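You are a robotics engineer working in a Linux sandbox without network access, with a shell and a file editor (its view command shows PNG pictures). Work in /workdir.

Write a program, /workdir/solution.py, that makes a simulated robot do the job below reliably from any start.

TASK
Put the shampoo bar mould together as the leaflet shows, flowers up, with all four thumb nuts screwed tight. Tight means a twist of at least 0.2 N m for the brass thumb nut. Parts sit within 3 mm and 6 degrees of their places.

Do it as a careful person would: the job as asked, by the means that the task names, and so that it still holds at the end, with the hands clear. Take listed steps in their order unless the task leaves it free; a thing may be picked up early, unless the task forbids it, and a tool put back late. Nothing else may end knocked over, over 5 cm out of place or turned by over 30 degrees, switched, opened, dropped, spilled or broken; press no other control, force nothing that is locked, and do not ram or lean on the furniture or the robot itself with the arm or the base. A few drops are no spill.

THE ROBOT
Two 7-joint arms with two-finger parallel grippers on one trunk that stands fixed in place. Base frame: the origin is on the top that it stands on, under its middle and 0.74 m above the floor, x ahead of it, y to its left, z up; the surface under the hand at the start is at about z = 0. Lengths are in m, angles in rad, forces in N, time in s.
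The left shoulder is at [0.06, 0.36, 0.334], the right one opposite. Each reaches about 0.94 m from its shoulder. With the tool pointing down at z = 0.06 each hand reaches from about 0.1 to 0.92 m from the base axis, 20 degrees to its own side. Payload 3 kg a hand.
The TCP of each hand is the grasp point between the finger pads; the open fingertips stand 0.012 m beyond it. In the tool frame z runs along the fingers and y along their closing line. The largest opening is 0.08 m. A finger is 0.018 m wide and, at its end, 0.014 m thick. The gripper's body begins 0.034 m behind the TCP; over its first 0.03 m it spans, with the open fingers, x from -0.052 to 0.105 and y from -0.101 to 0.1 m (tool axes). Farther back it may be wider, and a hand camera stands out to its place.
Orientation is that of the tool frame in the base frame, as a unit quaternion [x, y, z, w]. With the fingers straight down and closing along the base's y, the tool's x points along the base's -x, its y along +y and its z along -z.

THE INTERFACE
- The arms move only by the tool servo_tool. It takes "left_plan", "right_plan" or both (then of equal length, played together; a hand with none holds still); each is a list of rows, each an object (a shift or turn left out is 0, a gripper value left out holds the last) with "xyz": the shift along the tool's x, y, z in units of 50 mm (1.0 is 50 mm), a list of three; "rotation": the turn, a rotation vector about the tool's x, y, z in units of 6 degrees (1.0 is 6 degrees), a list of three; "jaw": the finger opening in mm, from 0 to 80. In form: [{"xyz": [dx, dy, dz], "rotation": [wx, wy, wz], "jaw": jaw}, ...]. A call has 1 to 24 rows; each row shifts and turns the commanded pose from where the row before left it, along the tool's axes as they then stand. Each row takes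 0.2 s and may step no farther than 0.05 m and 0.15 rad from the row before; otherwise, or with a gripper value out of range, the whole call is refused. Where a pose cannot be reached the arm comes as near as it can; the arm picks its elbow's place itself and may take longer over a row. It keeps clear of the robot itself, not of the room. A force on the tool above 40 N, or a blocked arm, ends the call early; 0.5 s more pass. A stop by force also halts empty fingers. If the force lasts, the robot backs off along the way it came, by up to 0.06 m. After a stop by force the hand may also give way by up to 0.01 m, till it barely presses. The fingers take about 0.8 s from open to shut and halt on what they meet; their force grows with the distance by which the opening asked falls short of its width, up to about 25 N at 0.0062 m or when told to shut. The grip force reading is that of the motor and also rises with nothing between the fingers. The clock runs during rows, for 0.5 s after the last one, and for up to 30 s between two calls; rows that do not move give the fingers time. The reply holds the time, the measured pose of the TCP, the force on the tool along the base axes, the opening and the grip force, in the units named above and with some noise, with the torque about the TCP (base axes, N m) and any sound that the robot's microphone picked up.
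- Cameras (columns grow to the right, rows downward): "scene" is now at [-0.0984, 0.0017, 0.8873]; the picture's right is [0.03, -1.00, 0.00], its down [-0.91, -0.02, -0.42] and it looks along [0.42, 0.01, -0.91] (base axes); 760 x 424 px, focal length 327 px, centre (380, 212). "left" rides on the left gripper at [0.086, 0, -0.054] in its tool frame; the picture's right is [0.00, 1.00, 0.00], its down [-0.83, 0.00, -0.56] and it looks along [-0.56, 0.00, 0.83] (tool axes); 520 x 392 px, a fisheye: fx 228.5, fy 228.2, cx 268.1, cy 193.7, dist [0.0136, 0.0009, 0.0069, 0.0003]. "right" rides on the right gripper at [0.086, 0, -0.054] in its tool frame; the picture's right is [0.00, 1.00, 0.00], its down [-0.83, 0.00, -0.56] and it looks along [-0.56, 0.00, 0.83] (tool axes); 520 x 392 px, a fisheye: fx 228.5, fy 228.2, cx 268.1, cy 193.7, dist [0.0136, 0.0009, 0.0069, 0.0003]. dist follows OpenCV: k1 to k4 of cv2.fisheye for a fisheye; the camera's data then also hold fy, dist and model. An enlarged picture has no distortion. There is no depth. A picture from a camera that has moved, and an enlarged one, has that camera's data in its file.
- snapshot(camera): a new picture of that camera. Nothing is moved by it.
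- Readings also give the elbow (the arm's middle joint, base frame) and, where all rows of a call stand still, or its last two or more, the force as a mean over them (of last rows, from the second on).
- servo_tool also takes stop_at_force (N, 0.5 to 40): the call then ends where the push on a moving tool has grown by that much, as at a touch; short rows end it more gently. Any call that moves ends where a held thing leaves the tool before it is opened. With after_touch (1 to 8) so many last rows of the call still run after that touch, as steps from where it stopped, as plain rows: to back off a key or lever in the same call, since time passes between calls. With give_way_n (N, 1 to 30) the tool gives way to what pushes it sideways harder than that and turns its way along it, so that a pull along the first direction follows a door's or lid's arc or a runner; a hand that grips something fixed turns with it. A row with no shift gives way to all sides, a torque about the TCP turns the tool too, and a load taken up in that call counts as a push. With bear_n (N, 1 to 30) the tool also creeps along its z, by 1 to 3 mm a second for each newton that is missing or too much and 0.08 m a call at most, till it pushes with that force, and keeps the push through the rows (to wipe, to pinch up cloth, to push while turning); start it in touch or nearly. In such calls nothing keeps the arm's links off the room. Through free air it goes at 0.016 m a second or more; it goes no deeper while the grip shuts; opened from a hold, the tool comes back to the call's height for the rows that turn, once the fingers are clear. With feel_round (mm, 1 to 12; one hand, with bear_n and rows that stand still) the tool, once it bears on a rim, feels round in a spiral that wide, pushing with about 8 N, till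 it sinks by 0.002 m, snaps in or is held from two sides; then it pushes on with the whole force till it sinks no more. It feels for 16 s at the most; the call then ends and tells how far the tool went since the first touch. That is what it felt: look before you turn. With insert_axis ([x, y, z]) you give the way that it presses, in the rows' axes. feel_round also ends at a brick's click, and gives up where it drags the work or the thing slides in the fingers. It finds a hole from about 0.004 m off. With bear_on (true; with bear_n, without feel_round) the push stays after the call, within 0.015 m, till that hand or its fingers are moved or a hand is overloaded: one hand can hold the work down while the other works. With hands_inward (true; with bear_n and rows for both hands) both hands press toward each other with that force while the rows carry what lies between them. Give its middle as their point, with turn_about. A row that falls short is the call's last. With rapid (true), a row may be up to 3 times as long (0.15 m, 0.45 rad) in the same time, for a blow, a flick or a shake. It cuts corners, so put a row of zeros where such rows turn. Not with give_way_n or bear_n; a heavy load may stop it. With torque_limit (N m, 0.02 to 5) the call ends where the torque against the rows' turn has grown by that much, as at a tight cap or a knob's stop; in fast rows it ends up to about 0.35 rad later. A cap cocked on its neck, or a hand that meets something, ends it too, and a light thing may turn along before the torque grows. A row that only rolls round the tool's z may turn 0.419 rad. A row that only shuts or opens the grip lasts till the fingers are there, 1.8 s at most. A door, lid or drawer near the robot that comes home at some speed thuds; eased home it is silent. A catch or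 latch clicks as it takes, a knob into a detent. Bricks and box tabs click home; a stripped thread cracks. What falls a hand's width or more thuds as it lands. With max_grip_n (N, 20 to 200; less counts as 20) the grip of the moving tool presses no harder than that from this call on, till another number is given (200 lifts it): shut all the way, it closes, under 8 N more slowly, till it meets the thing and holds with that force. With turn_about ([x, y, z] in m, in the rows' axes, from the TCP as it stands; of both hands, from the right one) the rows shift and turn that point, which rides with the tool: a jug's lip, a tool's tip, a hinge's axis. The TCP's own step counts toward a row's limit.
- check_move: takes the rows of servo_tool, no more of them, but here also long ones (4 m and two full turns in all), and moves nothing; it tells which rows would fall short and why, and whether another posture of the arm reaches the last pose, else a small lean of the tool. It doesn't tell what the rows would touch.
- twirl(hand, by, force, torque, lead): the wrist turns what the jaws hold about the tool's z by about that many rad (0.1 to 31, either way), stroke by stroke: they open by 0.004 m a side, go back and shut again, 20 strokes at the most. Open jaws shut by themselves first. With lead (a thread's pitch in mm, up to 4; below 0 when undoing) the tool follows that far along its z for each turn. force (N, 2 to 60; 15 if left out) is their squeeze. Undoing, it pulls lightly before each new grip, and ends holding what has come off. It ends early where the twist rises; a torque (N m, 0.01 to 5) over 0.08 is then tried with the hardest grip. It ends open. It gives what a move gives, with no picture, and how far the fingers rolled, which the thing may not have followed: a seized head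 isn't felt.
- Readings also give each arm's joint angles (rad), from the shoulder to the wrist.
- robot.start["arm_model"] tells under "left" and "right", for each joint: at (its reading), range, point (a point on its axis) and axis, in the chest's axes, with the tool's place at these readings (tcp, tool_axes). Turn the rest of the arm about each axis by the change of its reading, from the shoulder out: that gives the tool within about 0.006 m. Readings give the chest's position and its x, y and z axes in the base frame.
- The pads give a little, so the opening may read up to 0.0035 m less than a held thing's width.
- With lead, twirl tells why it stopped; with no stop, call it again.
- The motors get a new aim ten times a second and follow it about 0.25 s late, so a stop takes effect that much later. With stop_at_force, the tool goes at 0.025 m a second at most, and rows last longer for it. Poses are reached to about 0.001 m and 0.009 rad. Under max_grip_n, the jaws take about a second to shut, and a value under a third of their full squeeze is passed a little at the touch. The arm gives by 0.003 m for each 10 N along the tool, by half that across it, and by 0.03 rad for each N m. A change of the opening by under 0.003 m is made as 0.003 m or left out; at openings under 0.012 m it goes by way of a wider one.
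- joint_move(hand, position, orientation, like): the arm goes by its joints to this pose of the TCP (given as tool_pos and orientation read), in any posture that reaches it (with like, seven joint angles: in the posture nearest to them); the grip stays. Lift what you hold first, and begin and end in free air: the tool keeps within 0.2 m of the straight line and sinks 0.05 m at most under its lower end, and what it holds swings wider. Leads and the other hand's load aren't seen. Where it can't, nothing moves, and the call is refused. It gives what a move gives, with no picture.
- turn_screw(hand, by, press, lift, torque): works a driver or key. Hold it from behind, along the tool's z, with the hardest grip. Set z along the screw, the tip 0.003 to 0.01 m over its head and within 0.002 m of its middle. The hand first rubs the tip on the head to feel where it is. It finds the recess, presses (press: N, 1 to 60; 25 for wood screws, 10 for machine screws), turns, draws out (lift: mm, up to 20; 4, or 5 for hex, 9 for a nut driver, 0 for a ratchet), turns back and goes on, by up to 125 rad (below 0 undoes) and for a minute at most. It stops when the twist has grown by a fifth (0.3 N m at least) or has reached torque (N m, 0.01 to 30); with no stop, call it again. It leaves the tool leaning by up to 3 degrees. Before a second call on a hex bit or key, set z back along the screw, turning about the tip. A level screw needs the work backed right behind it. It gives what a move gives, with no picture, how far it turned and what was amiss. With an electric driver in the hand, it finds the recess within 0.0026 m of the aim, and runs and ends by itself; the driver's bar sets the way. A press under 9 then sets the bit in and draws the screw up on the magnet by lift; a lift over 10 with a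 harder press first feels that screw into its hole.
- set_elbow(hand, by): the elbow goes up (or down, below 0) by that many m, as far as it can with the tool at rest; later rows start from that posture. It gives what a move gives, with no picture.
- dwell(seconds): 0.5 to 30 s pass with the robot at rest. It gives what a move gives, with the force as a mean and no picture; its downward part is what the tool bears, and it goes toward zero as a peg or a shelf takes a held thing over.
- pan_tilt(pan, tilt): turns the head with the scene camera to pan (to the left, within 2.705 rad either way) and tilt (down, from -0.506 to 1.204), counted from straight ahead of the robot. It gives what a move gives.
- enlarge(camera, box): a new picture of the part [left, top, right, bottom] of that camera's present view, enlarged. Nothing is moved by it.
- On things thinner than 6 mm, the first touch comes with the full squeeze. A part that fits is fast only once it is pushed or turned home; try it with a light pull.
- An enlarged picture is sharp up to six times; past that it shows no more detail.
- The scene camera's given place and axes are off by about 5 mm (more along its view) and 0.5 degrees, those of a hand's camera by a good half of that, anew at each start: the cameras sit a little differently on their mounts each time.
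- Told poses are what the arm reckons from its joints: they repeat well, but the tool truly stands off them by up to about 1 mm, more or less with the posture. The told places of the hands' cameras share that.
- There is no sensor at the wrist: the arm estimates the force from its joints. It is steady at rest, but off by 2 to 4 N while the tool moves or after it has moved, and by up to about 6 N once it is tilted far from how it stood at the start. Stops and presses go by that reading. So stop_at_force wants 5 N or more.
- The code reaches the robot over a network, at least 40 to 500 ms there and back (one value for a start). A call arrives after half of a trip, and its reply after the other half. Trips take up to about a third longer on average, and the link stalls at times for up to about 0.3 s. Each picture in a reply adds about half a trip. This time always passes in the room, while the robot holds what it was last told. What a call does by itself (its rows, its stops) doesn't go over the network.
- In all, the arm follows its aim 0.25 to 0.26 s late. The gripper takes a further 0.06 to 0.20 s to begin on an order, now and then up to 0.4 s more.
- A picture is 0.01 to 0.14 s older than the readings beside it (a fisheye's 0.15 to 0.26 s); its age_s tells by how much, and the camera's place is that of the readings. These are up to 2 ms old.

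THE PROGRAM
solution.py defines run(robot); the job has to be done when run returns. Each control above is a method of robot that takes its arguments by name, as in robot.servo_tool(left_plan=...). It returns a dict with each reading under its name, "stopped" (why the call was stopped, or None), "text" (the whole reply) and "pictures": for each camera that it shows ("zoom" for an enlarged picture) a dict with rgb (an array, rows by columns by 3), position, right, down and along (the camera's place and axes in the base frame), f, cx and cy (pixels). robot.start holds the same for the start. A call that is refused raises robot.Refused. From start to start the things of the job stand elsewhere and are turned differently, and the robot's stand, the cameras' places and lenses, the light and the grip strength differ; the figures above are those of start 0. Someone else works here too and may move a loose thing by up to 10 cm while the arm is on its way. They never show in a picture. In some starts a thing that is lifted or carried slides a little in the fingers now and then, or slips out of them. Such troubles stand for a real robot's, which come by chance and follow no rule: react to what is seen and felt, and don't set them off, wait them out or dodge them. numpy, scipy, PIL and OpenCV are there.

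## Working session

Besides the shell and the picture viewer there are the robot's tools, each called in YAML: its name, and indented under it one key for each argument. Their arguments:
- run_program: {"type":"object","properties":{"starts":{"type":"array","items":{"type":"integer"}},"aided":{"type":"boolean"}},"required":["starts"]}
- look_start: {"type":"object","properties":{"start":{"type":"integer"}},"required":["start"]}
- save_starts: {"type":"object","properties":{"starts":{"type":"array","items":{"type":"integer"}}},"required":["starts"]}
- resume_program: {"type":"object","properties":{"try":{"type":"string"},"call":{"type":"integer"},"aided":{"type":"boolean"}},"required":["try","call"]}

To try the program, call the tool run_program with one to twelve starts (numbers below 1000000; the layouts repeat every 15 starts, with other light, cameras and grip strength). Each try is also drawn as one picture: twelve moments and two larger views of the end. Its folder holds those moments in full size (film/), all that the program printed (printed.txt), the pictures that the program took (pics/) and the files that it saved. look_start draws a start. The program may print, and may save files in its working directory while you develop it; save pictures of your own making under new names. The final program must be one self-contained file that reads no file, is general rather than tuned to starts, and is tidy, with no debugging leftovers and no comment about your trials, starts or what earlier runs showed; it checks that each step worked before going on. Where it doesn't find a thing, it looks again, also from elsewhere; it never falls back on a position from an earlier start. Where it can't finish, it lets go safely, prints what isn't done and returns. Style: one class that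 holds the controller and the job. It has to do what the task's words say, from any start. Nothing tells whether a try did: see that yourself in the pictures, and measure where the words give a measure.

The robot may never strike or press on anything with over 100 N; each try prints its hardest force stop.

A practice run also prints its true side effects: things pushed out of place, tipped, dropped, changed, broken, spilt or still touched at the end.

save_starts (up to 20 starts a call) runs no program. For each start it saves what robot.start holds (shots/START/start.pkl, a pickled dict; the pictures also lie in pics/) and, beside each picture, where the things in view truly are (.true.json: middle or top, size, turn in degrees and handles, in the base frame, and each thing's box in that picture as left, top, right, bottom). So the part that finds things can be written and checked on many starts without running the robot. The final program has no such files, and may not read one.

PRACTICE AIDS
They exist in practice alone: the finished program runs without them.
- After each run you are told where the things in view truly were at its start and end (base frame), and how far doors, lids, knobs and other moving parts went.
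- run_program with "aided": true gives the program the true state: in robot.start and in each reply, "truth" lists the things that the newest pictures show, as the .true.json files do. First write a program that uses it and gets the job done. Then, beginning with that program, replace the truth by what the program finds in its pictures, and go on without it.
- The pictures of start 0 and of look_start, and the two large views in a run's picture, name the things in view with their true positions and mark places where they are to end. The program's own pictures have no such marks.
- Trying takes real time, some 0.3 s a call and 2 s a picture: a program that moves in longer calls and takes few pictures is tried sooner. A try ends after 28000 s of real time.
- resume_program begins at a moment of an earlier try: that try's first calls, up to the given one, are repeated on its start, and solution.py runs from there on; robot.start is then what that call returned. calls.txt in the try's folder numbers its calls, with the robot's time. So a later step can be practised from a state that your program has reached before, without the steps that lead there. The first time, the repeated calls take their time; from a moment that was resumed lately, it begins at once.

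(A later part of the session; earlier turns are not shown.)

```bash
cd /workdir; cat src/d_search.py src/e_arm.py
```

```text
# ---------------------------------------------------------------- finding things by colour
# A colour is log(red / green), log(blue / green) and log(green), each less that of the mat.

CELL = 2 * MM
BENCH = np.stack(np.meshgrid(np.arange(-0.02, 0.64, CELL), np.arange(-0.56, 0.66, CELL),
                             indexing="ij"), -1)
COLOURS = {
    "mat": ((0.0, 0.0, -0.05), (0.025, 0.04, 0.4)),
    "table": ((0.18, -0.14, 0.3), (0.03, 0.05, 0.4)),
    "light wood": ((0.37, -0.35, 0.0), (0.05, 0.08, 0.4)),
    "dark wood": ((0.39, -0.18, -0.75), (0.07, 0.09, 0.35)),
    "pink": ((0.58, 0.19, 0.0), (0.12, 0.08, 0.4)),
    "pale": ((0.105, 0.025, 0.35), (0.04, 0.045, 0.4)),
    "cloth": ((-0.5, 0.05, -0.3), (0.12, 0.06, 0.5)),
    "brass": ((0.39, -1.25, -0.3), (0.1, 0.3, 0.5)),
}
PAINT = {"base": "light wood", "flower plate": "pink", "short wall": "dark wood",
         "long wall": "light wood", "thumb nut": "brass", "clamp bar": "pale",
         "long divider": "pale", "short divider": "pale"}
KINDS = list(PAINT)[1:]
PAINT.update({kind: PAINT[proper(kind)] for kind in SHAPES if fallen(kind)})
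FLOORS = np.array([MAT, 33, 74]) * MM
CEILINGS = np.array([MAT + 1, 39, 90]) * MM
ASIDES = np.array([(0, 0, 0), (5, 0, 0), (-5, 0, 0), (0, 5, 0), (0, -5, 0)]) * MM


def colours_at(views, points):
    """The colour that one camera's views show at a grid of points; NaN where none shows it."""
    total, count = np.zeros(points.shape, np.float32), np.zeros(points.shape[:2] + (1,), np.float32)
    for view in views:
        pixels = project(view, points)
        shown = np.all((pixels > 0) & (pixels < view.size - 1), axis=-1) & in_sight(view, pixels)
        total += read(view.rgb, pixels) * shown[..., None]
        count += shown[..., None]
    red, green, blue = np.moveaxis(np.log(total / np.where(count > 0, count, np.nan) + 4), -1, 0)
    return np.stack([red - green, blue - green, green], -1)


def level(height):
    return np.dstack([BENCH, np.full(BENCH.shape[:2], height)])


def mat_colour(views):
    """The mat's colour in these views: that of the greenest of the large surfaces."""
    colours = colours_at(views, level(MAT * MM)[::3, ::3]).reshape(-1, 3)
    colours = colours[np.isfinite(colours[:, 0])]
    seeds = colours[::len(colours) // 400 + 1]
    alike = np.all(np.abs(seeds[:, None, :2] - colours[:, :2]) < (0.025, 0.05), axis=2)
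    counts = alike.sum(1)
    large = counts > 0.15 * counts.max()
    greenest = large & (seeds[:, 0] < seeds[large, 0].min() + 0.04)
    return np.median(colours[alike[np.argmax(counts * greenest)]], axis=0)


def materials(colours):
    """For each name in COLOURS, how likely each of the colours is to show it."""
    likely = {name: np.exp(-0.5 * (((np.nan_to_num(colours, nan=9) - mean) / width) ** 2).sum(-1))
              for name, (mean, width) in COLOURS.items()}
    total = sum(likely.values()) + 0.002
    return {name: (value / total).astype(np.float32) for name, value in likely.items()}


def make_sight(views):
    """One camera's views of the bench, with maps of the materials at any height."""
    mat = mat_colour(views)

    def at(points):
        return materials(colours_at(views, points) - mat)

    return Record(views=views, at=at, chart=functools.cache(lambda height: at(level(height))))


def find_patch(sight, material, height):
    """A box of this height round all that shows a material, its x pointing ahead, or None."""
    area = cv2.morphologyEx((sight.chart(MAT * MM)[material] > 0.5).astype(np.uint8), cv2.MORPH_OPEN,
                            np.ones((9, 9)))
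    count, labels, stats, _ = cv2.connectedComponentsWithStats(area)
    if count < 2:
        return None
    sizes = stats[:, cv2.CC_STAT_AREA] * (np.arange(count) > 0)
    points = BENCH[(sizes > 0.1 * sizes.max())[labels]]
    yaw = wrap(cv2.minAreaRect((points / MM).astype(np.float32))[2], 90) * DEG
    local = points @ frame(yaw=yaw)[:2, :2]
    low, high = local.min(0), local.max(0)
    pose, half = frame(yaw=yaw) @ frame([*(low + high) / 2, 0]), (high - low) / 2
    limits = np.r_[np.outer(half, [-1, 1]).ravel() / MM, 0, height]
    return Record(pose=pose, boxes=placed(blocks(limits), pose))


def matches(chart, size, count):
    """The level poses where a rectangle of this size covers the chart best and stands out of it."""
    half, border = np.array(size[:2]) / 2, 6 * MM
    reach = int((np.linalg.norm(half) + 2 * border) / CELL)
    offsets = np.stack(np.mgrid[-reach:reach + 1, -reach:reach + 1], -1) * CELL
    padded = np.pad(chart, reach)
    yaws = np.arange(0, np.pi, 3 * DEG if half[0] > 20 * MM else np.pi)
    best, best_yaw = np.full(chart.shape, -1.0), np.zeros(chart.shape)
    for yaw in yaws:
        outside = (np.abs(offsets @ frame(yaw=yaw)[:2, :2]) - half).max(-1)
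        inside = np.clip(0.5 - outside / CELL, 0, 1)
        ring = (outside > CELL) & (outside < CELL + border)
        kernel = (inside / inside.sum() - 0.7 * ring / ring.sum()).astype(np.float32)
        score = cv2.matchTemplate(padded, kernel, cv2.TM_CCORR)
        best, best_yaw = np.maximum(score, best), np.where(score > best, yaw, best_yaw)
    poses = []
    while len(poses) < count and best.max() > 0.2:
        cell = np.unravel_index(best.argmax(), best.shape)
        poses.append(frame([*BENCH[cell], 0], best_yaw[cell]))
        local = np.abs((BENCH - BENCH[cell]) @ poses[-1][:2, :2])
        best[np.all(local < np.maximum(half, 9 * MM), axis=-1)] = -1
    return poses


def settled(form, pose, supports):
    """The pose in which a thing comes to rest when it is lowered onto the supports at this place."""
    flat, half = frame(apply(pose, form.middle) * [1, 1, 0], heading(pose)), form.size[:2] / 2
    lines = [np.linspace(-side, side, 15 + int(side / 2 / MM)) * 0.99 for side in half]
    grid = np.stack(np.meshgrid(*lines, 0), -1).reshape(-1, 3)
    floor = np.maximum(1 - first_hits(apply(flat, grid) + UP, -UP, supports), 0)
    lift = floor - first_hits(grid, UP, form.boxes)
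    solid = np.isfinite(lift)
    plane = np.column_stack([grid[solid, :2], np.ones(solid.sum())])
    *slope, height = linprog(UP, -plane, -lift[solid], bounds=[(-0.65, 0.65)] * 2 + [(0, None)]).x
    tilt = frame(pitch=-np.arcsin(slope[0]), roll=np.arcsin(slope[1]))
    return shifted(flat @ tilt, (height * UP - flat[:3, :3] @ apply(tilt, form.middle) * [1, 1, 0]))


def distinct(form, poses):
    """The poses, without those in which a thing lies as high and as tipped as in an earlier one."""
    heights = np.array([corners(placed(form.boxes, pose))[..., 2].ravel() for pose in poses])
    return [pose for index, pose in enumerate(poses)
            if np.all(np.abs(heights[:index] - heights[index]).max(1) > 2 * MM)]


def resting_poses(form, pose, supports):
    """How a thing may rest about this place: on the bench, or wholly or partly on other things."""
    reach = np.linalg.norm(form.size) / 2 + 5 * MM
    column = placed(blocks([(-1, 1, -1, 1, 0, ROD_TOP)]), frame(pose[:3, 3] * [1, 1, 0]))
    supports = supports[[gap(column, box[None], reach) < reach for box in supports]]
    tops, poses = corners(supports)[..., 2].max(1), []
    for ceiling, aside in itertools.product(CEILINGS, ASIDES):
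        poses.append(settled(form, shifted(pose, aside), supports[tops < ceiling]))
    return [pose for pose in distinct(form, poses) if gap(placed(form.boxes, pose), supports) > -6 * MM]


def tilt_of(pose):
    return np.arccos(min(pose[2, 2], 1))


def raised(pose):
    return pose[2, 3] > (MAT + 3) * MM


def sureness(found):
    """How well a picture bears out a fit, as a whole and in the least sure of its level ways."""
    return (found.support + found.by_axis[[0, 1, 5]].min()) / 2 * min(found.amount / 25, 1)


def fit_resting(views, form, starts, across, screens, steady=False):
    """The best fit of a thing from some poses that it may rest in.

    A steady fit favours that the thing is still in the first of these poses.
    """
    def near(start, rough=True):
        tilt = tilt_of(start) / DEG
        doubt = spread(across, 1 if tilt > 1 or raised(start) else 0.4, tilt * form.size[0] + 0.4,
                       across * (0.5 if form.size[0] > 20 * MM else 3))
        axes = frame(yaw=heading(start))[:3, :3]
        return fit(views, [(form, np.eye(4))], start, doubt, screens, axes, rough)

    fits = ([near(starts[0], rough=False)] if steady else []) + [near(start) for start in starts]
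    best = max(fits, key=lambda found: sureness(found) + 0.1 * (steady and found is fits[0]))
    if best.support > 0.45 and best.by_axis[0] < 0.55 and not (steady and best is fits[0]):
        slid = [near(best.pose @ frame([steps * across * MM, 0, 0])) for steps in (-2, -1, 1, 2)]
        best = max([best] + slid, key=lambda found: sureness(found) + 0.05 * (found is best))
    return best


def paint_share(sight, kind, pose):
    """The share of a thing's top that shows its colour at this pose."""
    shares = np.stack(np.mgrid[-0.4:0.4:9j, -0.3:0.3:3j, 1:1:1j], -1)[:, :, 0]
    return sight.at(apply(pose, shares * SHAPES[kind].size))[PAINT[kind]].mean()


def likeness(view, kind, found):
    """How well a close view bears out a fit, with the marks that tell which way up a part lies."""
    def shades(radius, turn, middles=(0,)):
        points = [(middle + radius * np.cos(angle), radius * np.sin(angle), SHAPES[kind].size[2] / MM)
                  for middle in middles for angle in np.arange(turn, 360, 60) * DEG]
        return np.log(read(view.rgb, project(view, apply(found.pose, MM * np.array([points]))))[..., 1] + 4)

    if kind == "flower plate":
        return found.support + np.median(shades(13, 0, FLOWERS) - shades(13, 30, FLOWERS)) - 0.1
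    if "nut" in kind:
        return found.support - 0.1 * shades(1.5, 0).mean() - 0.07 * (kind in ON_EDGE)
    return found.support


def likely_places(sight, kind, floor, count, alike):
    """Level poses where a thing's colour is seen and isn't that of the boxes that look alike."""
    size, eye = SHAPES[kind].size, sight.views[0].pose[:3, 3]
    height = round(floor + size[2] * (0.7 if "divider" in kind else 0.95), 3)
    foot = sight.chart(floor)
    chart = np.minimum(sight.chart(height)[PAINT[kind]], 1 - foot["mat"] - foot["table"])
    shown = chart > 0.1
    chart[shown] *= ~hidden(eye + (level(height)[shown] - eye) * eye[2] / (eye[2] - height), eye, alike)
    return matches(chart, size, count)


def find_room(sight):
    """The mat, the surfaces that things lie on and what else the hands have to keep clear of."""
    patch, cloth = find_patch(sight, "mat", MAT), find_patch(sight, "cloth", 50)
    pad, sheet = SHAPES["mat"], SHAPES["leaflet"]
    mat = patch and fit(sight.views, [(pad, np.eye(4))], patch.pose, spread(6, 0.1, 0.05, 0.5))
    if not mat or mat.support < 0.25:
        raise RuntimeError("the mat isn't seen")
    mat = Record(pose=frame(mat.pose[:3, 3] * [1, 1, 0], heading(mat.pose)), half=pad.size[:2] / 2)
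    behind = mat.pose @ frame([mat.half[0] + 6 * MM, 0, 0], 90 * DEG, 0, 30 * DEG)
    leaflet = placed(sheet.boxes, fit(sight.views, [(sheet, np.eye(4))], behind,
                                      spread(8, 0.1, 0.2, 1)).pose, MM)
    back, end = mat.half / MM
    fences = blocks([(back + 210, 800, -800, 800, 0, 1000), (-800, 800, end + 175, end + 400, 0, 130),
                     (-800, 800, -end - 245, -end - 400, 0, 1000)])
    table = blocks([(-500, 1000, -1000, 1000, -50, 0)])
    return Record(mat=mat, bench=joined([placed(pad.boxes, mat.pose), table]), leaflet=leaflet,
                  fixtures=joined([leaflet, placed(fences, mat.pose)] + ([cloth.boxes] if cloth else [])))


# ---------------------------------------------------------------- the arms

HANDS = ("left", "right")
DOWNWARD = np.diag([-1.0, 1.0, -1.0, 1.0])
FINGERTIP = 12 * MM
WIDE_OPEN = 80 * MM
REST = np.array([0.9, -0.2, -0.88, 1.5, 0, 1.85, 0])
JOINT_MARGIN = np.array([0.1, 0.1, 1.8, 0.02, 1.6, 0.1, 0.15])
HEAD_POST = blocks([(-27, 27, -27, 27, 0, 450), (-48, 48, -48, 48, 0, 20)])
PEDESTAL = blocks([(-150, 70, -92, 92, 0, 25), (-110, 55, -58, 58, 25, 145),
                   (-48, 48, -48, 48, 145, 300)])
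PALM = blocks([(-20, 20, -92, 92, -110, -34), (-19, 19, -102, 102, -115, -42),
               (-53, -30, -17, 17, -86, -47), (76, 113, -17, 17, -85, -47),
               (30, 90, -8, 8, -100, -68), (-25, 25, -92, 92, -155, -115),
               (-42, 42, -42, 42, -280, -95)])


def other(hand):
    return HANDS[1 - HANDS.index(hand)]


@functools.cache
def fingers(opening):
    """The two fingers in the tool frame."""
    inner = opening / 2 / MM
    return blocks([(-wide, wide, side * inner, side * (inner + thick), low, high)
                   for wide, thick, low, high in ((9, 14, -4, 12), (10, 19, -12, -4),
                                                  (10.5, 27, -34, -12)) for side in (-1, 1)])


def hand_boxes(opening):
    """The fingers, and the gripper's body with a margin round it."""
    return joined([fingers(opening), placed(PALM, np.eye(4), 4 * MM)])


def jaw_row(opening):
    return {"jaw": float(min(opening, WIDE_OPEN) / MM)}


def still_rows(count):
    return [{"xyz": [0, 0, 0]} for _ in range(count)]


def roll_rows(count, angle):
    return [{"rotation": [0, 0, angle / (6 * DEG)]} for _ in range(count)]


def pose_of(axes, position):
    pose = frame(position)
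    pose[:3, :3] = Rotation.from_matrix(np.array(axes).T).as_matrix()
    return pose


def camera_pose(picture):
    return pose_of([picture["right"], picture["down"], picture["along"]], picture["position"])


def make_arm(start, hand):
    """An arm's joints and its camera's told mount, from what the robot says at the start."""
    model, chest = start["arm_model"][hand], pose_of(start["chest axes"], start["chest position"])
    tool = chest @ pose_of(model["tool_axes"], model["tcp"])
    points, limits = apply(chest, model["point"]), np.array(model["range"]).T
    side, lens = np.sign(points[1, 1]), make_lens(start["pictures"][hand])
    told = shifted(tool, np.array(start[hand + "_tool_pos"]) - tool[:3, 3])
    return Record(side=side, zero=np.array(model["at"]), points=points, tool=tool,
                  axes=unit(np.array(model["axis"]) @ chest[:3, :3].T),
                  low=limits[0] + JOINT_MARGIN, high=limits[1] - JOINT_MARGIN,
                  pedestal=placed(PEDESTAL, frame(points[1] * [1, 1, 0])),
                  aim=told, lens=lens, camera=inverse(told) @ lens.pose, mount=np.eye(4))


def forward(arm, angles):
    """The tool's pose and each joint's point and axis at these joint angles."""
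    turns = Rotation.from_rotvec(arm.axes * (angles - arm.zero)[:, None]).as_matrix()
    turn, shift, points, axes = np.eye(3), np.zeros(3), [], []
    for point, axis, step in zip(arm.points, arm.axes, turns):
        points.append(turn @ point + shift)
        axes.append(turn @ axis)
        turn = turn @ step
        shift = points[-1] - turn @ point
    pose = np.eye(4)
    pose[:3, :3], pose[:3, 3] = turn, shift
    return pose @ arm.tool, np.array(points), np.array(axes)


def posture(arm, tool, sideways=False):
    """Joint angles that reach the pose with the elbow up, or None. Sideways, the forearm may twist far."""
    wrist = apply(tool, [0, 0, -0.2]) - arm.points[1]
    bearing = np.arctan2(wrist[1], wrist[0])
    middle = (arm.low[6] + arm.high[6]) / 2
    roll = middle + wrap(arm.side * (heading(tool @ DOWNWARD) - bearing) - middle)
    angles = np.array([-arm.side * bearing, 0.3, 0, 2.2, 0, 0.65, roll])
    for _ in range(16):
        pose, points, axes = forward(arm, angles)
        miss = np.r_[tool[:3, 3] - pose[:3, 3], 0.3 * turn_between(pose, tool)]
        if np.linalg.norm(miss) < 2e-4:
            within = np.maximum(arm.low - angles, angles - arm.high) < sideways * np.eye(7)[4]
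            return angles if angles[3] > 0.7 and within.all() else None
        rates = np.vstack([np.cross(axes, pose[:3, 3] - points).T, 0.3 * axes.T])
        step = rates.T @ np.linalg.solve(rates @ rates.T + 1e-4 * np.eye(6), miss)
        angles = angles + step * min(1, 0.5 / np.abs(step).max())
    return None


def limbs(arm, angles):
    """Boxes for the shoulder, the upper arm, the elbow, the forearm and the wrist."""
    _, points, axes = forward(arm, angles)
    boxes = []
    for first, last, hinge, reach, wide in ((1, 3, 1, 0, 0.115), (1, 3, 1, 1, 0.05),
                                            (3, 5, 3, 0, 0.11), (3, 5, 5, 1, 0.05),
                                            (5, 6, 5, 1, 0.045)):
        span = points[last] - points[first]
        thin = unit(np.cross(span, axes[hinge]))
        sides = np.column_stack([unit(span), np.cross(thin, unit(span)), thin])
        boxes.append(np.r_[points[first] + reach * span / 2,
                           reach * np.linalg.norm(span) / 2 + 0.045, wide, 0.045, sides.ravel()])
    return np.array(boxes)


def upper_bend(arm, angles):
    """A roomy box for the bend in the upper arm, which stands out backward as the hand comes near."""
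    _, points, axes = forward(arm, angles)
    return placed(blocks([(-72, 72) * 3]), frame(points[1] + 0.25 * axes[2] * np.sign(axes[2, 2])))


def keep_out(arm):
    """The round space at an arm's foot that the robot doesn't let the other hand into."""
    return joined(placed(blocks([(-104, 104, -28, 28, 0, 200)]), frame(arm.points[1] * [1, 1, 0], turn * DEG))
                  for turn in range(0, 180, 30))


def parked_boxes(arm, margin):
    """An arm at rest, with a margin round its limbs. Its shoulder is turned out of the way."""
    return joined([arm.pedestal, placed(limbs(arm, REST), np.eye(4), margin)])


@functools.cache
def grips(kind):
    """Ways to hold a part from above, the plainest first. A grip's pose is the tool's in the part.

    A narrow part turns into line with fingers that come rolled; a wide one stays slanted in them.
    """
    length, width, height = SHAPES[kind].size / MM
    levels = [1.3, 2.5] if height < 6 else [2.5, 5.0, 7.5] if height < 30 else [height - 18, height - 12, height - 8]
    rolls = (0, -6, 6, -9, 9) if width < 6 else (0,) if width < 15 else (0, -9, 9) if width < 30 else (0, -20, 20)
    if "nut" in kind:
        offsets, turns = (0,), range(0, 360, 90 if kind in ON_EDGE else 15)
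        pitches = [0] + [side * pitch for pitch in range(15, 70, 10) for side in (-1, 1)]
    else:
        spans = (0, 14, 27, 42, length / 2 - 24, length / 2 - 8, length / 2)
        offsets = sorted({side * span for span in spans for side in (-1, 1)})
        turns, pitches = (0, 180), (0, -12, 12, -24, 24)
    found = []
    for offset, level, turn, pitch, roll in itertools.product(offsets, levels, turns, pitches, rolls):
        tip = np.array([offset, 0, level + 9 * abs(np.sin(pitch * DEG))]) * MM
        slant = roll * DEG * (width >= 30)
        pose = (frame(tip, turn * DEG, pitch * DEG, slant) @ DOWNWARD
                @ frame([0, 0, width / 2 * MM * abs(np.sin(slant)) - FINGERTIP]))
        found.append(Record(pose=pose, roll=roll * DEG - slant, offset=offset * MM, plain=not (pitch or roll),
                            cost=abs(offset) / 20 + 1.5 * levels.index(level) + abs(pitch) / 6 + abs(roll) / 4))
    return sorted(found, key=lambda grip: grip.cost)
```

```bash
cd /workdir; cat tmp/xlib.py; cat src/y_log.py; cat tmp/f.sh; cat tmp/mk.py; ls runs | tail -14; ls runs/033_start182 | head -40
```

```text
def topple(job, kind, lift, roll, home=False):
    part = next(p for p in job.loose if p.kind == kind)
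    plan = job.plan_staging(part, None, {h: job.obstacles(h, part) for h in HANDS})
    assert job.take(plan)
    tool = shifted(plan.pick.tool if home else plan.put.tool, lift * UP)
    if not home: job.travel(plan.hand, plan.put.hover)
    job.reach(plan.hand, nudged(tool, np.r_[0, 0, 0, roll * DEG, 0, 0], tool[:3, :3], tool[:3, 3]), rest=1)
    job.servo(plan.hand, [jaw_row(0.06)])
    job.held = None
    job.reach(plan.hand, shifted(tool, 0.06 * UP))
    log("TOPPLED", kind); print("toppled", kind, "call", COUNT.calls)
    pickle.dump({k: getattr(job, k) for k in STATE}, open("state%03d.pkl" % COUNT.calls, "wb"))

def flip(job, seat):
    part = next(p for p in job.loose if p.kind == seat.kind)
    part.kind = "fallen " + seat.kind
    keep = SHAPES[part.kind]
    SHAPES[part.kind] = changed(SHAPES[seat.kind], upright=keep.upright)
    job.lies_otherwise = lambda *a: False
    plan = job.plan_fitting(part, seat, {h: job.obstacles(h, part) for h in HANDS})
    try:
        assert job.take(plan)
        job.hand_over(plan)
    finally:
        SHAPES[part.kind] = keep
        del job.lies_otherwise
    job.held.kind = part.kind
    job.stage(job.plan_staging(job.held, None, {h: job.obstacles(h) for h in HANDS}))
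    job.loose.pop()
    log("FLIPPED", seat.kind); print("flipped", seat.kind, "call", COUNT.calls)
    pickle.dump({k: getattr(job, k) for k in STATE}, open("state%03d.pkl" % COUNT.calls, "wb"))


# ================================================================ development only
import warnings; warnings.filterwarnings("ignore", "Gimbal")
import pickle, traceback, time as _time, sys, base64, zlib
np.set_printoptions(precision=1, suppress=True, linewidth=220)
LOG = open("log.txt", "w")
def log(*a):
    print(*a, file=LOG, flush=True)
def six(T): return np.r_[T[:3, 3] * 1000, np.degrees(Rotation.from_matrix(T[:3, :3]).as_euler("ZYX"))]
NAMES = {"mould base": "base", "brass thumb nut": "thumb nut"}
COUNT = Record(calls=0, views=0, fits=[], truth=None)
CAP = 1e9
MAX_MISHAPS = 12
QUIET = {"fit_mount"}
_make_view, _fit = make_view, fit
def make_view(picture):
    view = _make_view(picture)
    view.number = COUNT.views = COUNT.views + 1
    pickle.dump({**{k: v for k, v in picture.items() if k != "rgb"}, "jpg": cv2.imencode(".png", np.asarray(picture["rgb"]))[1], "truth": COUNT.truth}, open("v%03d.pkl" % view.number, "wb"))
    return view
def kind_of(form): return next((k for k, v in SHAPES.items() if v.edges is form.edges), "?")
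def truths(kind): return [x for x in COUNT.truth or () if NAMES.get(x["name"], x["name"]) == proper(kind)]
def versus(kind, pose):
    c, th = apply(pose, SHAPES[kind].middle + (0.0352 * UP if kind == "base" else 0)), truths(kind)
    if not th: return ""
    x = min(th, key=lambda x: np.linalg.norm(c - x["centre"]))
    return "truth-est %s yaw %.1f tilt %s" % ((x["centre"] - c) * 1000, wrap(x["yaw"] - heading(pose) / DEG, 180), x["tilt"])
def fit(views, members, pose, doubt, screens=(), axes=np.eye(3), rough=True):
    r = _fit(views, members, pose, doubt, screens, axes, rough)
    callers = [sys._getframe(k).f_code.co_name for k in (1, 2, 3)]
    if set(callers) & QUIET: return r
    kind = kind_of(members[0][0])
    COUNT.fits.append(dict(views=[(v.number, v.pose, v.screens) for v in views], members=[(kind_of(f), a) for f, a in members], pose=pose, doubt=doubt, screens=list(screens), axes=axes, rough=rough, result=r.pose))
    d = np.r_[axes.T @ (r.pose[:3, 3] - pose[:3, 3]) * 1000, np.degrees(axes.T @ turn_between(pose, r.pose))]
    who = next((c for c in callers if c not in ("fit_resting", "<genexpr>", "<listcomp>", "near")), "")
    log("    fit#%d v%s %s %s %s d %s sup %.2f sure %.2f n %.0f" % (len(COUNT.fits) - 1, ",".join(str(v.number) for v in views), who, kind, six(r.pose), d, r.support, sureness(r), r.amount), versus(kind, r.pose))
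    return r
class Quit(Exception): pass
STATE = "arms body head_error working held room base holders loose fitted refused mistaken stalls twisted".split()

class Logged(MouldAssembler):
    mishaps = 0
    def call(self, control, **a):
        if self.reading["time"] > CAP: raise Quit("time cap")
        try:
            r = super().call(control, **a)
        except RuntimeError as e:
            COUNT.calls += 1
            log("  REFUSED", e, a if control == "joint_move" else ""); raise
        COUNT.calls += 1
        if r.get("truth") is not None and r.get("pictures"): COUNT.truth = r["truth"]
        h = a.get("hand") or next((h for h in HANDS if h + "_plan" in a), None)
        if h:
            extra = {k: v for k, v in a.items() if k not in ("hand", "position", "orientation", "like") and "plan" not in k}
            if "like" in a and np.abs(self.angles(h) - a["like"]).max() > 0.1: extra["unlike"] = (self.angles(h) - a["like"]).round(2).tolist()
            t = r["text"]
            log("  %d %.1fs %s %s %s w %.1f F %s T %s %s %s" % (COUNT.calls, r["time"], control[:5], h[0], six(self.tool(h) @ DOWNWARD), self.opening(h) * 1000, np.array(r[h + "_contact_force"]), np.round(r[h + "_wrist_torque"], 2).tolist(), extra or "", "STOP " + r["stopped"][:110] if r["stopped"] else ""))
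            odd = [l for l in t.split("\n") if l and not l.startswith(("left_", "right_", "time", "chest", "head", "truth", "right joints", "left joints", "hardest", "stops so", "stopped in"))]
            if odd: log("      |", " / ".join(odd)[:600])
        return r
    def take(self, plan):
        log("TAKE", plan.part.kind, six(plan.part.pose), plan.hand, "grip", six(plan.grip.pose @ DOWNWARD), *(("roll %.0f cost %.1f open %.0f/%.0f drop %.1f" % (plan.grip.roll / DEG, plan.cost, plan.pick.opening / MM, plan.put.opening / MM, plan.put.height / MM), "goal", six(plan.goal)) if hasattr(plan, "put") else ("to hand over",)))
        return super().take(plan)
    def lies_otherwise(self, view, part):
        r = super().lies_otherwise(view, part)
        if r: log("LIE", part.kind, six(part.pose), versus(part.kind, part.pose))
        return r
    def hand_over(self, plan):
        log("HANDOVER", self.held.kind, plan.hand)
        super().hand_over(plan)
        log("HANDED", self.held.kind, six(inverse(self.held.pose) @ DOWNWARD))
    def survey(self, sight, *a):
        super().survey(sight, *a)
        log("SURVEY missing", [k for k in KINDS if self.missing(k)])
        for p in self.loose: log("     ", p.kind, six(p.pose), versus(p.kind, p.pose))
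    def measure_seated(self, hand, seat, doubt):
        pose = super().measure_seated(hand, seat, doubt)
        log("    proud %.1f" % (self.proud(seat, pose) / MM))
        return pose
    def persist(self, step):
        name = getattr(step, "func", step).__name__
        kind = step.args[0].kind if hasattr(step, "args") else ""
        def logged():
            try:
                step()
            except RuntimeError as e:
                log("MISHAP", e, [(x["centre"], x["yaw"], x["tilt"]) for x in truths(kind)]); print("mishap at call", COUNT.calls, name, kind, ":", e)
                self.mishaps += 1
                if self.mishaps > MAX_MISHAPS: raise Quit("too many mishaps")
                raise
        t = _time.time()
        try:
            return super().persist(logged)
        finally:
            pickle.dump(COUNT.fits, open("fits.pkl", "wb"))
            pickle.dump({k: getattr(self, k) for k in STATE}, open("state%03d.pkl" % COUNT.calls, "wb"))
            log("DONE", name, kind, "fitted", self.fitted, "call", COUNT.calls, "t %.0f real %.0f s" % (self.reading["time"], _time.time() - t))
    def recover(self):
        try:
            super().recover()
        except RuntimeError as e:
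            log("RECOVERY FAILED", e); print("recovery failed at call", COUNT.calls, e); raise
    def calibrate(self, hand):
        super().calibrate(hand)
        log("MOUNT", hand, six(self.arms[hand].mount), six(self.base))

def revive(robot, blob, cls=None):
    job = (cls or Job).__new__(cls or Job)
    job.robot, job.reading = robot, robot.start
    job.stalls = job.twisted = 0
    job.mistaken = []
    vars(job).update(pickle.loads(zlib.decompress(base64.b64decode(blob))))
    if "left_tool_pos" not in job.reading: job.call("dwell", seconds=0.5)
    for h in HANDS: job.arms[h].aim = job.tool(h)
    return job

def main(robot):
    job = Job(robot)
    return job, job.work

def run(robot):
    job, work = main(robot)
    try:
        work()
    except Quit as e:
        print("QUIT", e)
    except Exception:
        print(traceback.format_exc()[-900:])
    print("fitted", job.fitted, "calls", COUNT.calls, "views", COUNT.views, "time", job.reading["time"])
    pickle.dump(COUNT.fits, open("fits.pkl", "wb"))
Job = Logged
f () 
{ 
    grep -v "sightings\|^      [a-z].*truth-est" runs/033_start$1/log.txt | awk -v a=$2 -v b=$3 '/^  [0-9]+ [0-9.]+s/{n=$1} n>=a&&n<=b' | cut -c1-${4:-200}
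}
# mk.py (run state call fitted laststep)... : a resume build that dispatches on the robot's time
import sys,glob,base64,zlib,subprocess
rows=[]
for spec in sys.argv[1:]:
    run,state,call,first,last,lost=spec.split(',')
    run=glob.glob('/workdir/runs/'+run+'*')[0]
    t=float(next(l for l in open(run+'/calls.txt') if l.split()[0]==call).split()[1])
    rows.append((t,base64.b64encode(zlib.compress(open(f'{run}/state{state}.pkl','rb').read())).decode(),int(first),int(last),lost))
open('/workdir/tmp/xr.py','w').write(open('/workdir/tmp/nutlog.py').read()+open('/workdir/tmp/xlib.py').read()+'\nCASES = %r\n'%rows+'''
MAX_MISHAPS = 5
def main(robot):
    t, blob, first, last, lost = min(CASES, key=lambda c: abs(c[0] - robot.start["time"]))
    job = revive(robot, blob)
    def work():
        job.held, job.refused, job.mistaken = None, [], []
        if lost == "flip":
            flip(job, SEATS[job.fitted])
            job.persist(job.recover)
        elif lost != "-":
            job.working = "left"
            job.loose = [p for p in job.loose if lost not in p.kind]
            job.persist(job.recover)
        for name, step in job.steps()[first:last + 1]:
            trouble = job.persist(step)
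            print(name, trouble)
            if trouble: break
    return job, work
''')
subprocess.run(['/workdir/build.sh','tmp/xr.py'])
031_start167
032_start167
033_start181
033_start182
033_start183
033_start184
033_start186
033_start187
033_start188
033_start189
033_start191
033_start192
033_start193
033_start194
calls.txt
film
film.png
fits.pkl
log.txt
pics
printed.txt
solution.py
state028.pkl
state049.pkl
state071.pkl
state094.pkl
state117.pkl
state139.pkl
state160.pkl
state209.pkl
v001.pkl
v002.pkl
v003.pkl
v004.pkl
v005.pkl
v006.pkl
v007.pkl
v008.pkl
v009.pkl
v010.pkl
v011.pkl
v012.pkl
v013.pkl
v014.pkl
v015.pkl
v016.pkl
v017.pkl
v018.pkl
v019.pkl
v020.pkl
v021.pkl
v022.pkl
v023.pkl
v024.pkl
```

```bash
cd /workdir; cat tmp/bs.py tmp/ds.py; cat src/c_edges.py
```

```text
# bs.py [old] [run prefixes]: all head surveys after mishaps, replayed without memory
import sys
from show import *
import multiprocessing as mp
old='old' in sys.argv
if old: exec(''.join(open(f).read() for f in sorted(glob.glob('/workdir/tmp/src_026b/[a-x]_*.py'))))
NAMES = {"mould base": "base", "brass thumb nut": "thumb nut"}
st=pickle.load(open('shots/0/start.pkl','rb'))
def cases(run):
    try: F=pickle.load(open(run+'/fits.pkl','rb'))
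    except Exception: return []
    out={}; seen=set()
    for f in F:
        if len(f['views'])==4 and f['members'][0][0]=='base' and f['views'][0][0]>6:
            n=f['views'][0][0]; p=load(run,n)
            if p['truth'] is None or p['position'][2]<0.7 or n in out: continue
            T=[t for k in range(n,n+4) for t in load(run,k)['truth']]
            key=(len(f['members']),tuple(sorted({tuple(np.round(np.array(t['centre'])*200)) for t in T})))
            if key in seen: continue
            seen.add(key); out[n]=(run,n,f,T)
    return list(out.values())
def one(c):
    run,n,f,T=c; S=sorted(glob.glob(run+'/state*.pkl'))
    job=MouldAssembler(Record(start=st)); body=job.body
    vars(job).update(pickle.load(open(S[0],'rb'))); job.body=body; job.mistaken=[]
    job.fitted=len(f['members'])-1; job.loose=[]; job.held=None; job.base=f['pose']
    views=[]
    for k,pose,sc in f['views']:
        v=make_view(load(run,k)); v.pose=pose; views.append(v)
    s=make_sight(views); t0=time.time()
    try:
        job.find_base(s)
        if old: job.find_parts(s,KINDS); job.find_parts(s,ON_THEIR_SIDES)
        else:
            job.hand_sight=None; import __main__; LOOKOUTS[:]=[]; job.survey(s,ON_THEIR_SIDES|ON_EDGE)
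    except Exception as e: return '%s v%d ERR %r'%(run[-12:],n,e)
    out=[]
    for p in job.loose:
        c=apply(p.pose,SHAPES[p.kind].middle); th=[t for t in T if NAMES.get(t['name'],t['name'])==proper(p.kind)]
        if not th: out.append('GHOST %s %s'%(p.kind,(c*1000).round())); continue
        t=min(th,key=lambda t:np.linalg.norm(c-t['centre'])); e=(t['centre']-c)*1000
        tilt=tilt_of(p.pose@getattr(SHAPES[p.kind],'upright',np.eye(4)))/DEG
        bad=np.linalg.norm(e)>4 or abs(tilt-t['tilt'])>10
        if bad or fallen(p.kind) or raised(p.pose): out.append('%s%s e%s tilt %.0f/%.0f at %s s%.2f'%('BAD ' if bad else '',p.kind,e.round(),tilt,t['tilt'],(c*1000).round(),getattr(p,'sure',0)))
    return '%s v%d f%d missing %s %s %.0fs'%(run[-12:],n,job.fitted,[k for k in KINDS if job.missing(k)],out,time.time()-t0)
if __name__=='__main__':
    pre=[a for a in sys.argv[1:] if a!='old'] or ['018','019','022','026']
    runs=sorted(r for p in pre for r in glob.glob('/workdir/runs/'+p+'*'))
    with mp.Pool(2) as p:
        C=sum(p.map(cases,runs),[])
        for r in p.imap(one,C): print(r,flush=True)
# ds.py run view kinds : sightings in detail
import sys
from bs import *
import bs
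run=glob.glob('/workdir/runs/'+sys.argv[1]+'*')[0]; n=int(sys.argv[2])
F=pickle.load(open(run+'/fits.pkl','rb'))
f=next(f for f in F if f['views'][0][0]==n and len(f['views'])>1)
fb=[g for g in F if g['members'][0][0]=='base' and g['views'][0][0]<=n][-1]
S=sorted(glob.glob(run+'/state*.pkl'))
job=MouldAssembler(Record(start=st)); vars(job).update(pickle.load(open(S[0],'rb'))); job.mistaken=[]
job.fitted=len(fb['members'])-1; job.held=None; job.base=fb['result']; job.loose=[]
views=[]
for k,pose,sc in f['views']:
    v=make_view(load(run,k)); v.pose=pose; v.screens=sc; views.append(v)
T=[t for k,_,_ in f['views'] for t in load(run,k)['truth']]
s=make_sight(views)
for kind in sys.argv[3:]:
    print(kind,sorted({(*t['centre'],t['tilt']) for t in T if proper(kind) in t['name']}))
    for floor in FLOORS:
        t0=time.time(); P=likely_places(s,kind,floor,12,job.look_alikes(kind,floor))
        print(' floor',floor,[six(p)[[0,1,3]].round().tolist() for p in P])
        for p in job.sightings(s,kind,floor): print('    ',six(p.pose).round(),'%.2f'%p.sure)
        print('  %.1fs'%(time.time()-t0))
# ---------------------------------------------------------------- measuring with edges

COLOUR_AXES = np.array([[0.45, 0.9, 0.55], [0.75, -0.9, 0.55], [0.35, 0.0, -1.1]], np.float32)
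STEP = 0.5


def make_lens(picture):
    return Record(pose=camera_pose(picture), dist=picture.get("dist"),
                  size=np.array(picture["rgb"].shape[1::-1]),
                  focal=np.array([picture["f"], picture.get("fy", picture["f"])]),
                  centre=np.array([picture["cx"], picture["cy"]]) - 0.5)


def make_view(picture):
    """A picture with its camera, prepared for finding edges."""
    smooth = cv2.GaussianBlur(np.asarray(picture["rgb"], np.float32), (0, 0), 0.8)
    mixed = smooth @ COLOUR_AXES
    lit = cv2.blur(smooth.max(2), (9, 9)) > 8
    grain = np.median(np.linalg.norm(np.diff(mixed, axis=1), axis=2)[lit[:, 1:]])
    usable = cv2.erode(lit.astype(np.uint8), np.ones((9, 9)), borderValue=0) > 0
    return changed(make_lens(picture), rgb=smooth, mixed=mixed, grain=max(grain, 0.5),
                   usable=usable, screens=joined([]))


def project(view, points):
    """Pixel coordinates of points in the base frame; far outside for those behind the camera."""
    local = (points - view.pose[:3, 3]) @ view.pose[:3, :3]
    if view.dist is None:
        scale = 1 / np.maximum(local[..., 2], 1e-4)
    else:
        radius = np.hypot(local[..., 0], local[..., 1]) + 1e-9
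        angle = np.arctan2(radius, local[..., 2])
        scale = angle * np.polyval([*view.dist[::-1], 1], angle ** 2) / radius
    return local[..., :2] * scale[..., None] * view.focal + view.centre


def in_sight(view, pixels):
    column, row = np.moveaxis(np.clip(pixels, 0, view.size - 1).round().astype(int), -1, 0)
    return view.usable[row, column]


def read(image, pixels):
    """The image's values at an array of pixel coordinates with at least one row."""
    pixels = pixels.astype(np.float32)
    return cv2.remap(image, pixels[..., 0], pixels[..., 1], cv2.INTER_LINEAR,
                     borderMode=cv2.BORDER_REPLICATE)


def visible_edges(view, members, screens):
    """Where the view should show clean edges of the members, a list of (shape, pose)."""
    eye = view.pose[:3, 3]
    found = []
    for index, (form, pose) in enumerate(members):
        vectors = form.edges[:, :18].reshape(-1, 6, 3) @ pose[:3, :3].T
        radius = form.edges[:, 18:]
        points = vectors[:, 0] + pose[:3, 3]
        points += radius * unit(np.cross(vectors[:, 1], eye - points))
        facing = np.einsum("nfi,ni->nf", vectors[:, 2:4], eye - points) > 0
        pixels = project(view, points)
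        keep = (facing.any(1) | (radius[:, 0] != 0)) & in_sight(view, pixels)
        points, vectors, facing, pixels = points[keep], vectors[keep], facing[keep], pixels[keep]
        slope = np.stack([project(view, points + 1e-5 * axis) - pixels for axis in np.eye(3)], 2)
        along = np.einsum("nui,ni->nu", slope, vectors[:, 1]) / 1e-5
        normal = unit(along[:, ::-1] * [1, -1])
        pull = np.einsum("nu,nui->ni", normal, slope) / 1e-5
        widths = np.abs(np.einsum("nfi,ni->nf", vectors[:, 4:6], pull))
        blurred = (facing & (widths > 0.5) & (widths < 2.5)).any(1)
        others = [placed(other.boxes, at, 0.8 * MM)
                  for number, (other, at) in enumerate(members) if number != index]
        cover = joined([placed(form.boxes, pose, -0.25 * MM), screens, view.screens] + others)
        keep = ~blurred & ~hidden(points, eye, cover)
        weight = np.minimum(1, np.linalg.norm(along, axis=1) * SPACING * MM / 3)
        found.append(np.column_stack([points, pixels, normal, pull, weight,
                                      np.full(len(points), index), ~facing.all(1)])[keep])
    found = np.vstack(found)
    return Record(points=found[:, :3], pixels=found[:, 3:5], normal=found[:, 5:7],
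                  pull=found[:, 7:10], weight=found[:, 10], member=found[:, 11],
                  outline=found[:, 12] > 0)


def contrast(view, edges, reach):
    """How much of an edge the picture shows at each step across each sample, in units of grain."""
    offsets = np.arange(-reach - STEP, reach + 1.5 * STEP, STEP)
    if not len(edges.pixels):
        return np.zeros((0, len(offsets) - 2))
    track = edges.pixels[:, None] + offsets[:, None] * edges.normal[:, None]
    along = 1.5 * edges.normal[:, None, ::-1] * [1, -1]
    before, middle, after = (read(view.mixed, track + side * along) for side in (-1, 0, 1))
    mean = (before + middle + after) / 3
    across = np.linalg.norm(mean[:, 2:] - mean[:, :-2], axis=2) / (2 * STEP)
    lengthwise = np.linalg.norm(after - before, axis=2)[:, 1:-1] / 3
    return np.maximum(across - 0.7 * lengthwise, 0) / view.grain * in_sight(view, track[:, 1:-1])


def certainty(strength):
    return strength ** 2 / (strength ** 2 + 3.0 ** 2)


def nearest_edges(view, edges, reach):
    """For each sample, the offset of the likeliest edge in pixels and how sure that edge is."""
    profile = contrast(view, edges, reach)
    offsets = np.arange(-reach, reach + STEP / 2, STEP)[1:-1]
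    before, middle, after = profile[:, :-2], profile[:, 1:-1], profile[:, 2:]
    peaks = np.where((middle > before) & (middle >= after), middle, 0)
    best = (np.sqrt(peaks) * np.exp(-(offsets / reach) ** 2)).argmax(1)
    before, middle, after, peak = (values[np.arange(len(best)), best]
                                   for values in (before, middle, after, peaks))
    fine = np.clip((after - before) / (2 * (2 * middle - before - after) + 1e-9), -0.5, 0.5)
    return offsets[best] + STEP * fine, certainty(peak)


def leverage(edges, axes, about):
    """Pixels that each sample moves across its edge for each component of a twist."""
    return np.hstack([edges.pull @ axes, np.cross(edges.points - about, edges.pull) @ axes])


def best_twist(profile, rates, weight, doubt):
    """The twist within the doubt that lays the samples on the most edges, by random search."""
    generator = np.random.default_rng(0)
    rows, middle = np.arange(len(profile)), profile.shape[1] // 2
    padded = np.pad(certainty(profile), ((0, 0), (1, 1))).astype(np.float32)
    scans = np.vstack([np.diag(doubt) * share for share in np.linspace(-2, 2, 60)])
    seeds, width = np.zeros((1, 6)), 1.0
    for blur in (5.0, 3.0, 2.0, 1.0):
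        table = cv2.GaussianBlur(padded, (0, 1), blur)
        tries = seeds[generator.integers(len(seeds), size=1000)]
        tries = np.vstack([seeds, seeds[0] + scans, tries + generator.normal(size=tries.shape) * doubt * width])
        columns = np.clip((tries @ rates.T / STEP).round().astype(int) + middle + 1,
                          0, padded.shape[1] - 1)
        score = table[rows, columns] @ weight * (1 - 0.006 * ((tries / doubt) ** 2).sum(1))
        seeds, width = tries[np.argsort(-score)[:12]], width * 0.35
    return seeds[0]


def spread(across, up, tilt, turn):
    """How far a pose may be off, from mm and degrees."""
    return np.array([across * MM, across * MM, up * MM, tilt * DEG, tilt * DEG, turn * DEG])


def fit(views, members, pose, doubt, screens=(), axes=np.eye(3), rough=True):
    """Fit the pose of a rigid group of members, each a (shape, pose in the group), to the views.

    The doubt says how far the pose may be off, along and about the axes.
    """
    doubt, screens = np.array(doubt, float), joined(screens)
    middle = apply(members[0][1], members[0][0].middle)
    drift = np.zeros(6)

    def edges_in(view):
        return visible_edges(view, [(form, pose @ at) for form, at in members], screens)

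    for scale in (1.0, 0.4) if rough else ():
        seen = [edges_in(view) for view in views]
        rates = np.vstack([leverage(edges, axes, apply(pose, middle)) for edges in seen])
        if len(rates) < 8:
            break
        reach = int(np.clip(2 * scale * np.linalg.norm(rates * doubt, axis=1).max(), 4, 70))
        profile = np.vstack([contrast(view, edges, reach) for view, edges in zip(views, seen)])
        weight = np.concatenate([edges.weight for edges in seen])
        thin = slice(None, None, len(rates) // 500 + 1)
        twist = best_twist(profile[thin], rates[thin], weight[thin], doubt * scale)
        pose, drift = nudged(pose, twist, axes, apply(pose, middle)), drift + twist
    for reach in (4, 3, 2.5, 2.5):
        seen = [edges_in(view) for view in views]
        rates = np.vstack([leverage(edges, axes, apply(pose, middle)) for edges in seen])
        offset, sure = np.hstack([nearest_edges(view, edges, reach)
                                  for view, edges in zip(views, seen)])
        weight = np.concatenate([edges.weight for edges in seen])
        twist = robust_step(rates, offset, weight * sure, reach / 4, drift, doubt)
        pose, drift = nudged(pose, twist, axes, apply(pose, middle)), drift + twist
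    agree = sure * (np.abs(offset - rates @ twist) < 1.2)
    share = weight[:, None] * rates ** 2
    return Record(pose=pose, amount=weight.sum(), support=agree @ weight / (weight.sum() + 1e-9),
                  by_axis=agree @ share / (share.sum(0) + 1e-9))


def first_good(fits, margin):
    """The best borne out of some fits, where each has to beat the one before it by a margin."""
    return fits[np.argmax([found.support - margin * index for index, found in enumerate(fits)])]


def robust_step(rates, offset, weight, tolerance, drift, doubt):
    """The step that best explains the offsets, with outliers damped and the doubt as a prior."""
    step = np.zeros(len(doubt))
    for _ in range(5):
        trust = weight / (1 + ((offset - rates @ step) / tolerance) ** 2)
        knowledge = rates.T @ (rates * trust[:, None]) + np.diag(doubt ** -2.0)
        step = np.linalg.solve(knowledge, rates.T @ (trust * offset) - drift / doubt ** 2)
    return step


def fit_mount(views, members, pose):
    """The correction of a hand camera's told pose that makes its views of one thing agree."""
    doubt = np.array([4 * MM] * 3 + [0.5 * DEG] * 3
                      + [20 * MM, 20 * MM, 0.05 * MM, 0.05 * DEG, 0.05 * DEG, 5 * DEG])
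    fits = [fit([view], members, pose, spread(5, 3, 0.3, 1.5)) for view in views]
    seen = [visible_edges(view, [(form, found.pose @ at) for form, at in members], joined([]))
            for view, found in zip(views, fits)]
    matches = [nearest_edges(view, edges, 2.5) for view, edges in zip(views, seen)]
    weight = np.concatenate([edges.weight * sure for edges, (_, sure) in zip(seen, matches)])
    mount, drift = np.eye(4), np.zeros(12)
    for tolerance in (20, 3, 1, 0.7):
        rates, misses = [], []
        for view, found, edges, (offset, _) in zip(views, fits, seen, matches):
            camera = changed(view, pose=view.pose @ mount)
            now = Record(pull=edges.pull, points=apply(pose @ inverse(found.pose), edges.points))
            misses.append(offset + ((edges.pixels - project(camera, now.points)) * edges.normal).sum(1))
            rates.append(np.hstack([-leverage(now, camera.pose[:3, :3], camera.pose[:3, 3]),
                                    leverage(now, np.eye(3), pose[:3, 3])]))
        rates, misses = np.vstack(rates), np.concatenate(misses)
        step = robust_step(rates, misses, weight, tolerance, drift, doubt)
        mount = mount @ nudged(np.eye(4), step[:6], np.eye(3), np.zeros(3))
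        pose, drift = nudged(pose, step[6:], np.eye(3), pose[:3, 3]), drift + step
    agree = np.abs(misses - rates @ step) < 1.2
    return Record(mount=mount, pose=pose, agreement=agree @ weight / (weight.sum() + 1e-9),
                  support=min(found.support for found in fits))
```

```bash
cd /workdir; for r in runs/0{22,26,33}_*; do awk -v r=$r '/measure_loose/{l=$0; match($0,/sure [0-9.]+/); s=substr($0,RSTART+5,RLENGTH-5); if(v!=$2){m=0; v=$2}; if(s>m)m=s} /MISHAP.*where it was/{print r, m, substr($0,1,60), substr(l,length(l)-60)}' $r/log.txt; done; echo; for r in runs/033_*; do awk -v r=$r '/^TAKE/{k=$2" "$3} /measure_loose/{ match($0,/sure [0-9.]+/); s=substr($0,RSTART+5,RLENGTH-5); kk=$4" "$5; if(kk==k){ if(v!=$2){ if(m<0.55&&v!="")print r,pk,v,m; m=0; v=$2; pk=k}; if(s>m)m=s}}' $r/log.txt; done
```

```text
runs/022_start152 0.07 MISHAP the flower plate isn't where it was [([0.387, -0.041, 10 sure 0.07 n 218 truth-est [ 3.9 26.8  0.1] yaw -0.3 tilt 0
runs/022_start157 0.87 MISHAP the base isn't where it was [([0.145, 0.221, 0.09], - .88 sure 0.87 n 49 truth-est [-1.2  0.3 -0.3] yaw 71.2 tilt 0
runs/022_start157 0.87 MISHAP the base isn't where it was [([0.149, 0.235, 0.09], - .88 sure 0.87 n 49 truth-est [-1.2  0.3 -0.3] yaw 71.2 tilt 0
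runs/022_start157 0.87 MISHAP the base isn't where it was [([0.153, 0.241, 0.09], - .88 sure 0.87 n 49 truth-est [-1.2  0.3 -0.3] yaw 71.2 tilt 0
runs/022_start157 0.87 MISHAP the base isn't where it was [([0.157, 0.245, 0.09], - .88 sure 0.87 n 49 truth-est [-1.2  0.3 -0.3] yaw 71.2 tilt 0
runs/022_start157 0.87 MISHAP the base isn't where it was [([0.163, 0.249, 0.091],  .88 sure 0.87 n 49 truth-est [-1.2  0.3 -0.3] yaw 71.2 tilt 0
runs/022_start157 0.87 MISHAP the base isn't where it was [([0.199, 0.294, 0.091],  .88 sure 0.87 n 49 truth-est [-1.2  0.3 -0.3] yaw 71.2 tilt 0
runs/022_start161 0.15 MISHAP the flower plate isn't where it was [([0.441, -0.043, 15 sure 0.15 n 221 truth-est [ 2.1 32.4 -0.2] yaw -5.1 tilt 0
runs/022_start164 0.12 MISHAP the flower plate isn't where it was [([0.367, -0.014,  sure 0.12 n 199 truth-est [ -1.5 -78.5  -0.4] yaw 1.7 tilt 0
runs/026_start168 0.14 MISHAP the thumb nut isn't where it was [([0.147, 0.167, 0.0 .21 sure 0.14 n 48 truth-est [56.6 53.1  3.3] yaw -8.9 tilt 0
runs/026_start168 0.68 MISHAP the base isn't where it was [([0.143, 0.139, 0.095],  .72 sure 0.66 n 49 truth-est [-0.5 -0.7 -0.3] yaw 69.9 tilt 0
runs/026_start172 0.31 MISHAP the flower plate isn't where it was [([0.283, 0.075,  .45 sure 0.30 n 167 truth-est [-1.6 70.7 -0.1] yaw 0.0 tilt 0
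runs/026_start177 0.30 MISHAP the thumb nut isn't where it was [([0.254, 0.208, 0.0 0.37 sure 0.30 n 50 truth-est [1.6 0.4 4.9] yaw -38.0 tilt 90
runs/026_start177 0.26 MISHAP the thumb nut isn't where it was [([0.254, 0.208, 0.0 0.32 sure 0.23 n 50 truth-est [3.9 3.  4.9] yaw -30.0 tilt 90
runs/026_start178 0.06 MISHAP the thumb nut isn't where it was [([0.191, 0.098, 0.0  sure 0.06 n 49 truth-est [ 21.3 -54.6  -0.2] yaw 11.0 tilt 0
runs/033_start183 0.43 MISHAP the short wall isn't where it was [([0.368, 0.372, 0. .51 sure 0.43 n 192 truth-est [-0.3 -0.9  0.6] yaw 0.3 tilt 0
runs/033_start187 0.15 MISHAP the flower plate isn't where it was [([0.282, 0.074,  9 sure 0.15 n 178 truth-est [16.6 64.5 -0.7] yaw -44.9 tilt 0
runs/033_start188 0.32 MISHAP the clamp bar isn't where it was [([0.412, 0.408, 0.0 sure 0.28 n 186 truth-est [  0.2 -59.9  -0.2] yaw -0.5 tilt 0
runs/033_start188 0.40 MISHAP the thumb nut isn't where it was [([0.256, -0.088, 0. sure 0.40 n 45 truth-est [-16.8  -0.5  -6.1] yaw -8.8 tilt 16
runs/033_start189 0.10 MISHAP the flower plate isn't where it was [([0.317, 0.088,  .14 sure 0.10 n 176 truth-est [-0.8 90.  -0.6] yaw 0.5 tilt 0

runs/033_start181 thumb nut v172 0.47
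runs/033_start183 short wall v28 0.43
runs/033_start183 short wall v46 0.54
runs/033_start183 short wall v67 0.47
runs/033_start183 short wall v68 0.47
runs/033_start183 short wall v77 0.52
runs/033_start183 short wall v78 0.46
runs/033_start183 short divider v109 0.49
runs/033_start183 thumb nut v151 0.51
runs/033_start183 thumb nut v177 0.41
runs/033_start183 thumb nut v188 0.51
runs/033_start184 thumb nut v117 0.48
runs/033_start184 thumb nut v122 0.52
runs/033_start184 thumb nut v149 0.52
runs/033_start186 thumb nut v120 0.51
runs/033_start187 flower plate v22 0.15
runs/033_start187 thumb nut v103 0.45
runs/033_start188 clamp bar v77 0.32
runs/033_start188 thumb nut v111 0.46
runs/033_start188 thumb nut v136 0.44
runs/033_start188 thumb nut v146 0.45
runs/033_start188 thumb nut v147 0.49
runs/033_start188 thumb nut v148 0.48
runs/033_start188 thumb nut v149 0.40
runs/033_start188 thumb nut v157 0.45
runs/033_start189 flower plate v22 0.10
runs/033_start189 short wall v57 0.53
runs/033_start189 thumb nut v107 0.47
runs/033_start189 thumb nut v113 0.44
runs/033_start189 thumb nut v164 0.41
runs/033_start191 thumb nut v93 0.52
runs/033_start191 thumb nut v130 0.51
runs/033_start191 thumb nut v140 0.47
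runs/033_start192 short wall v34 0.54
runs/033_start192 thumb nut v120 0.50
runs/033_start192 thumb nut v133 0.41
runs/033_start192 thumb nut v134 0.52
runs/033_start193 short divider v64 0.50
runs/033_start193 thumb nut v125 0.53
runs/033_start193 thumb nut v134 0.53
runs/033_start194 thumb nut v163 0.52
```

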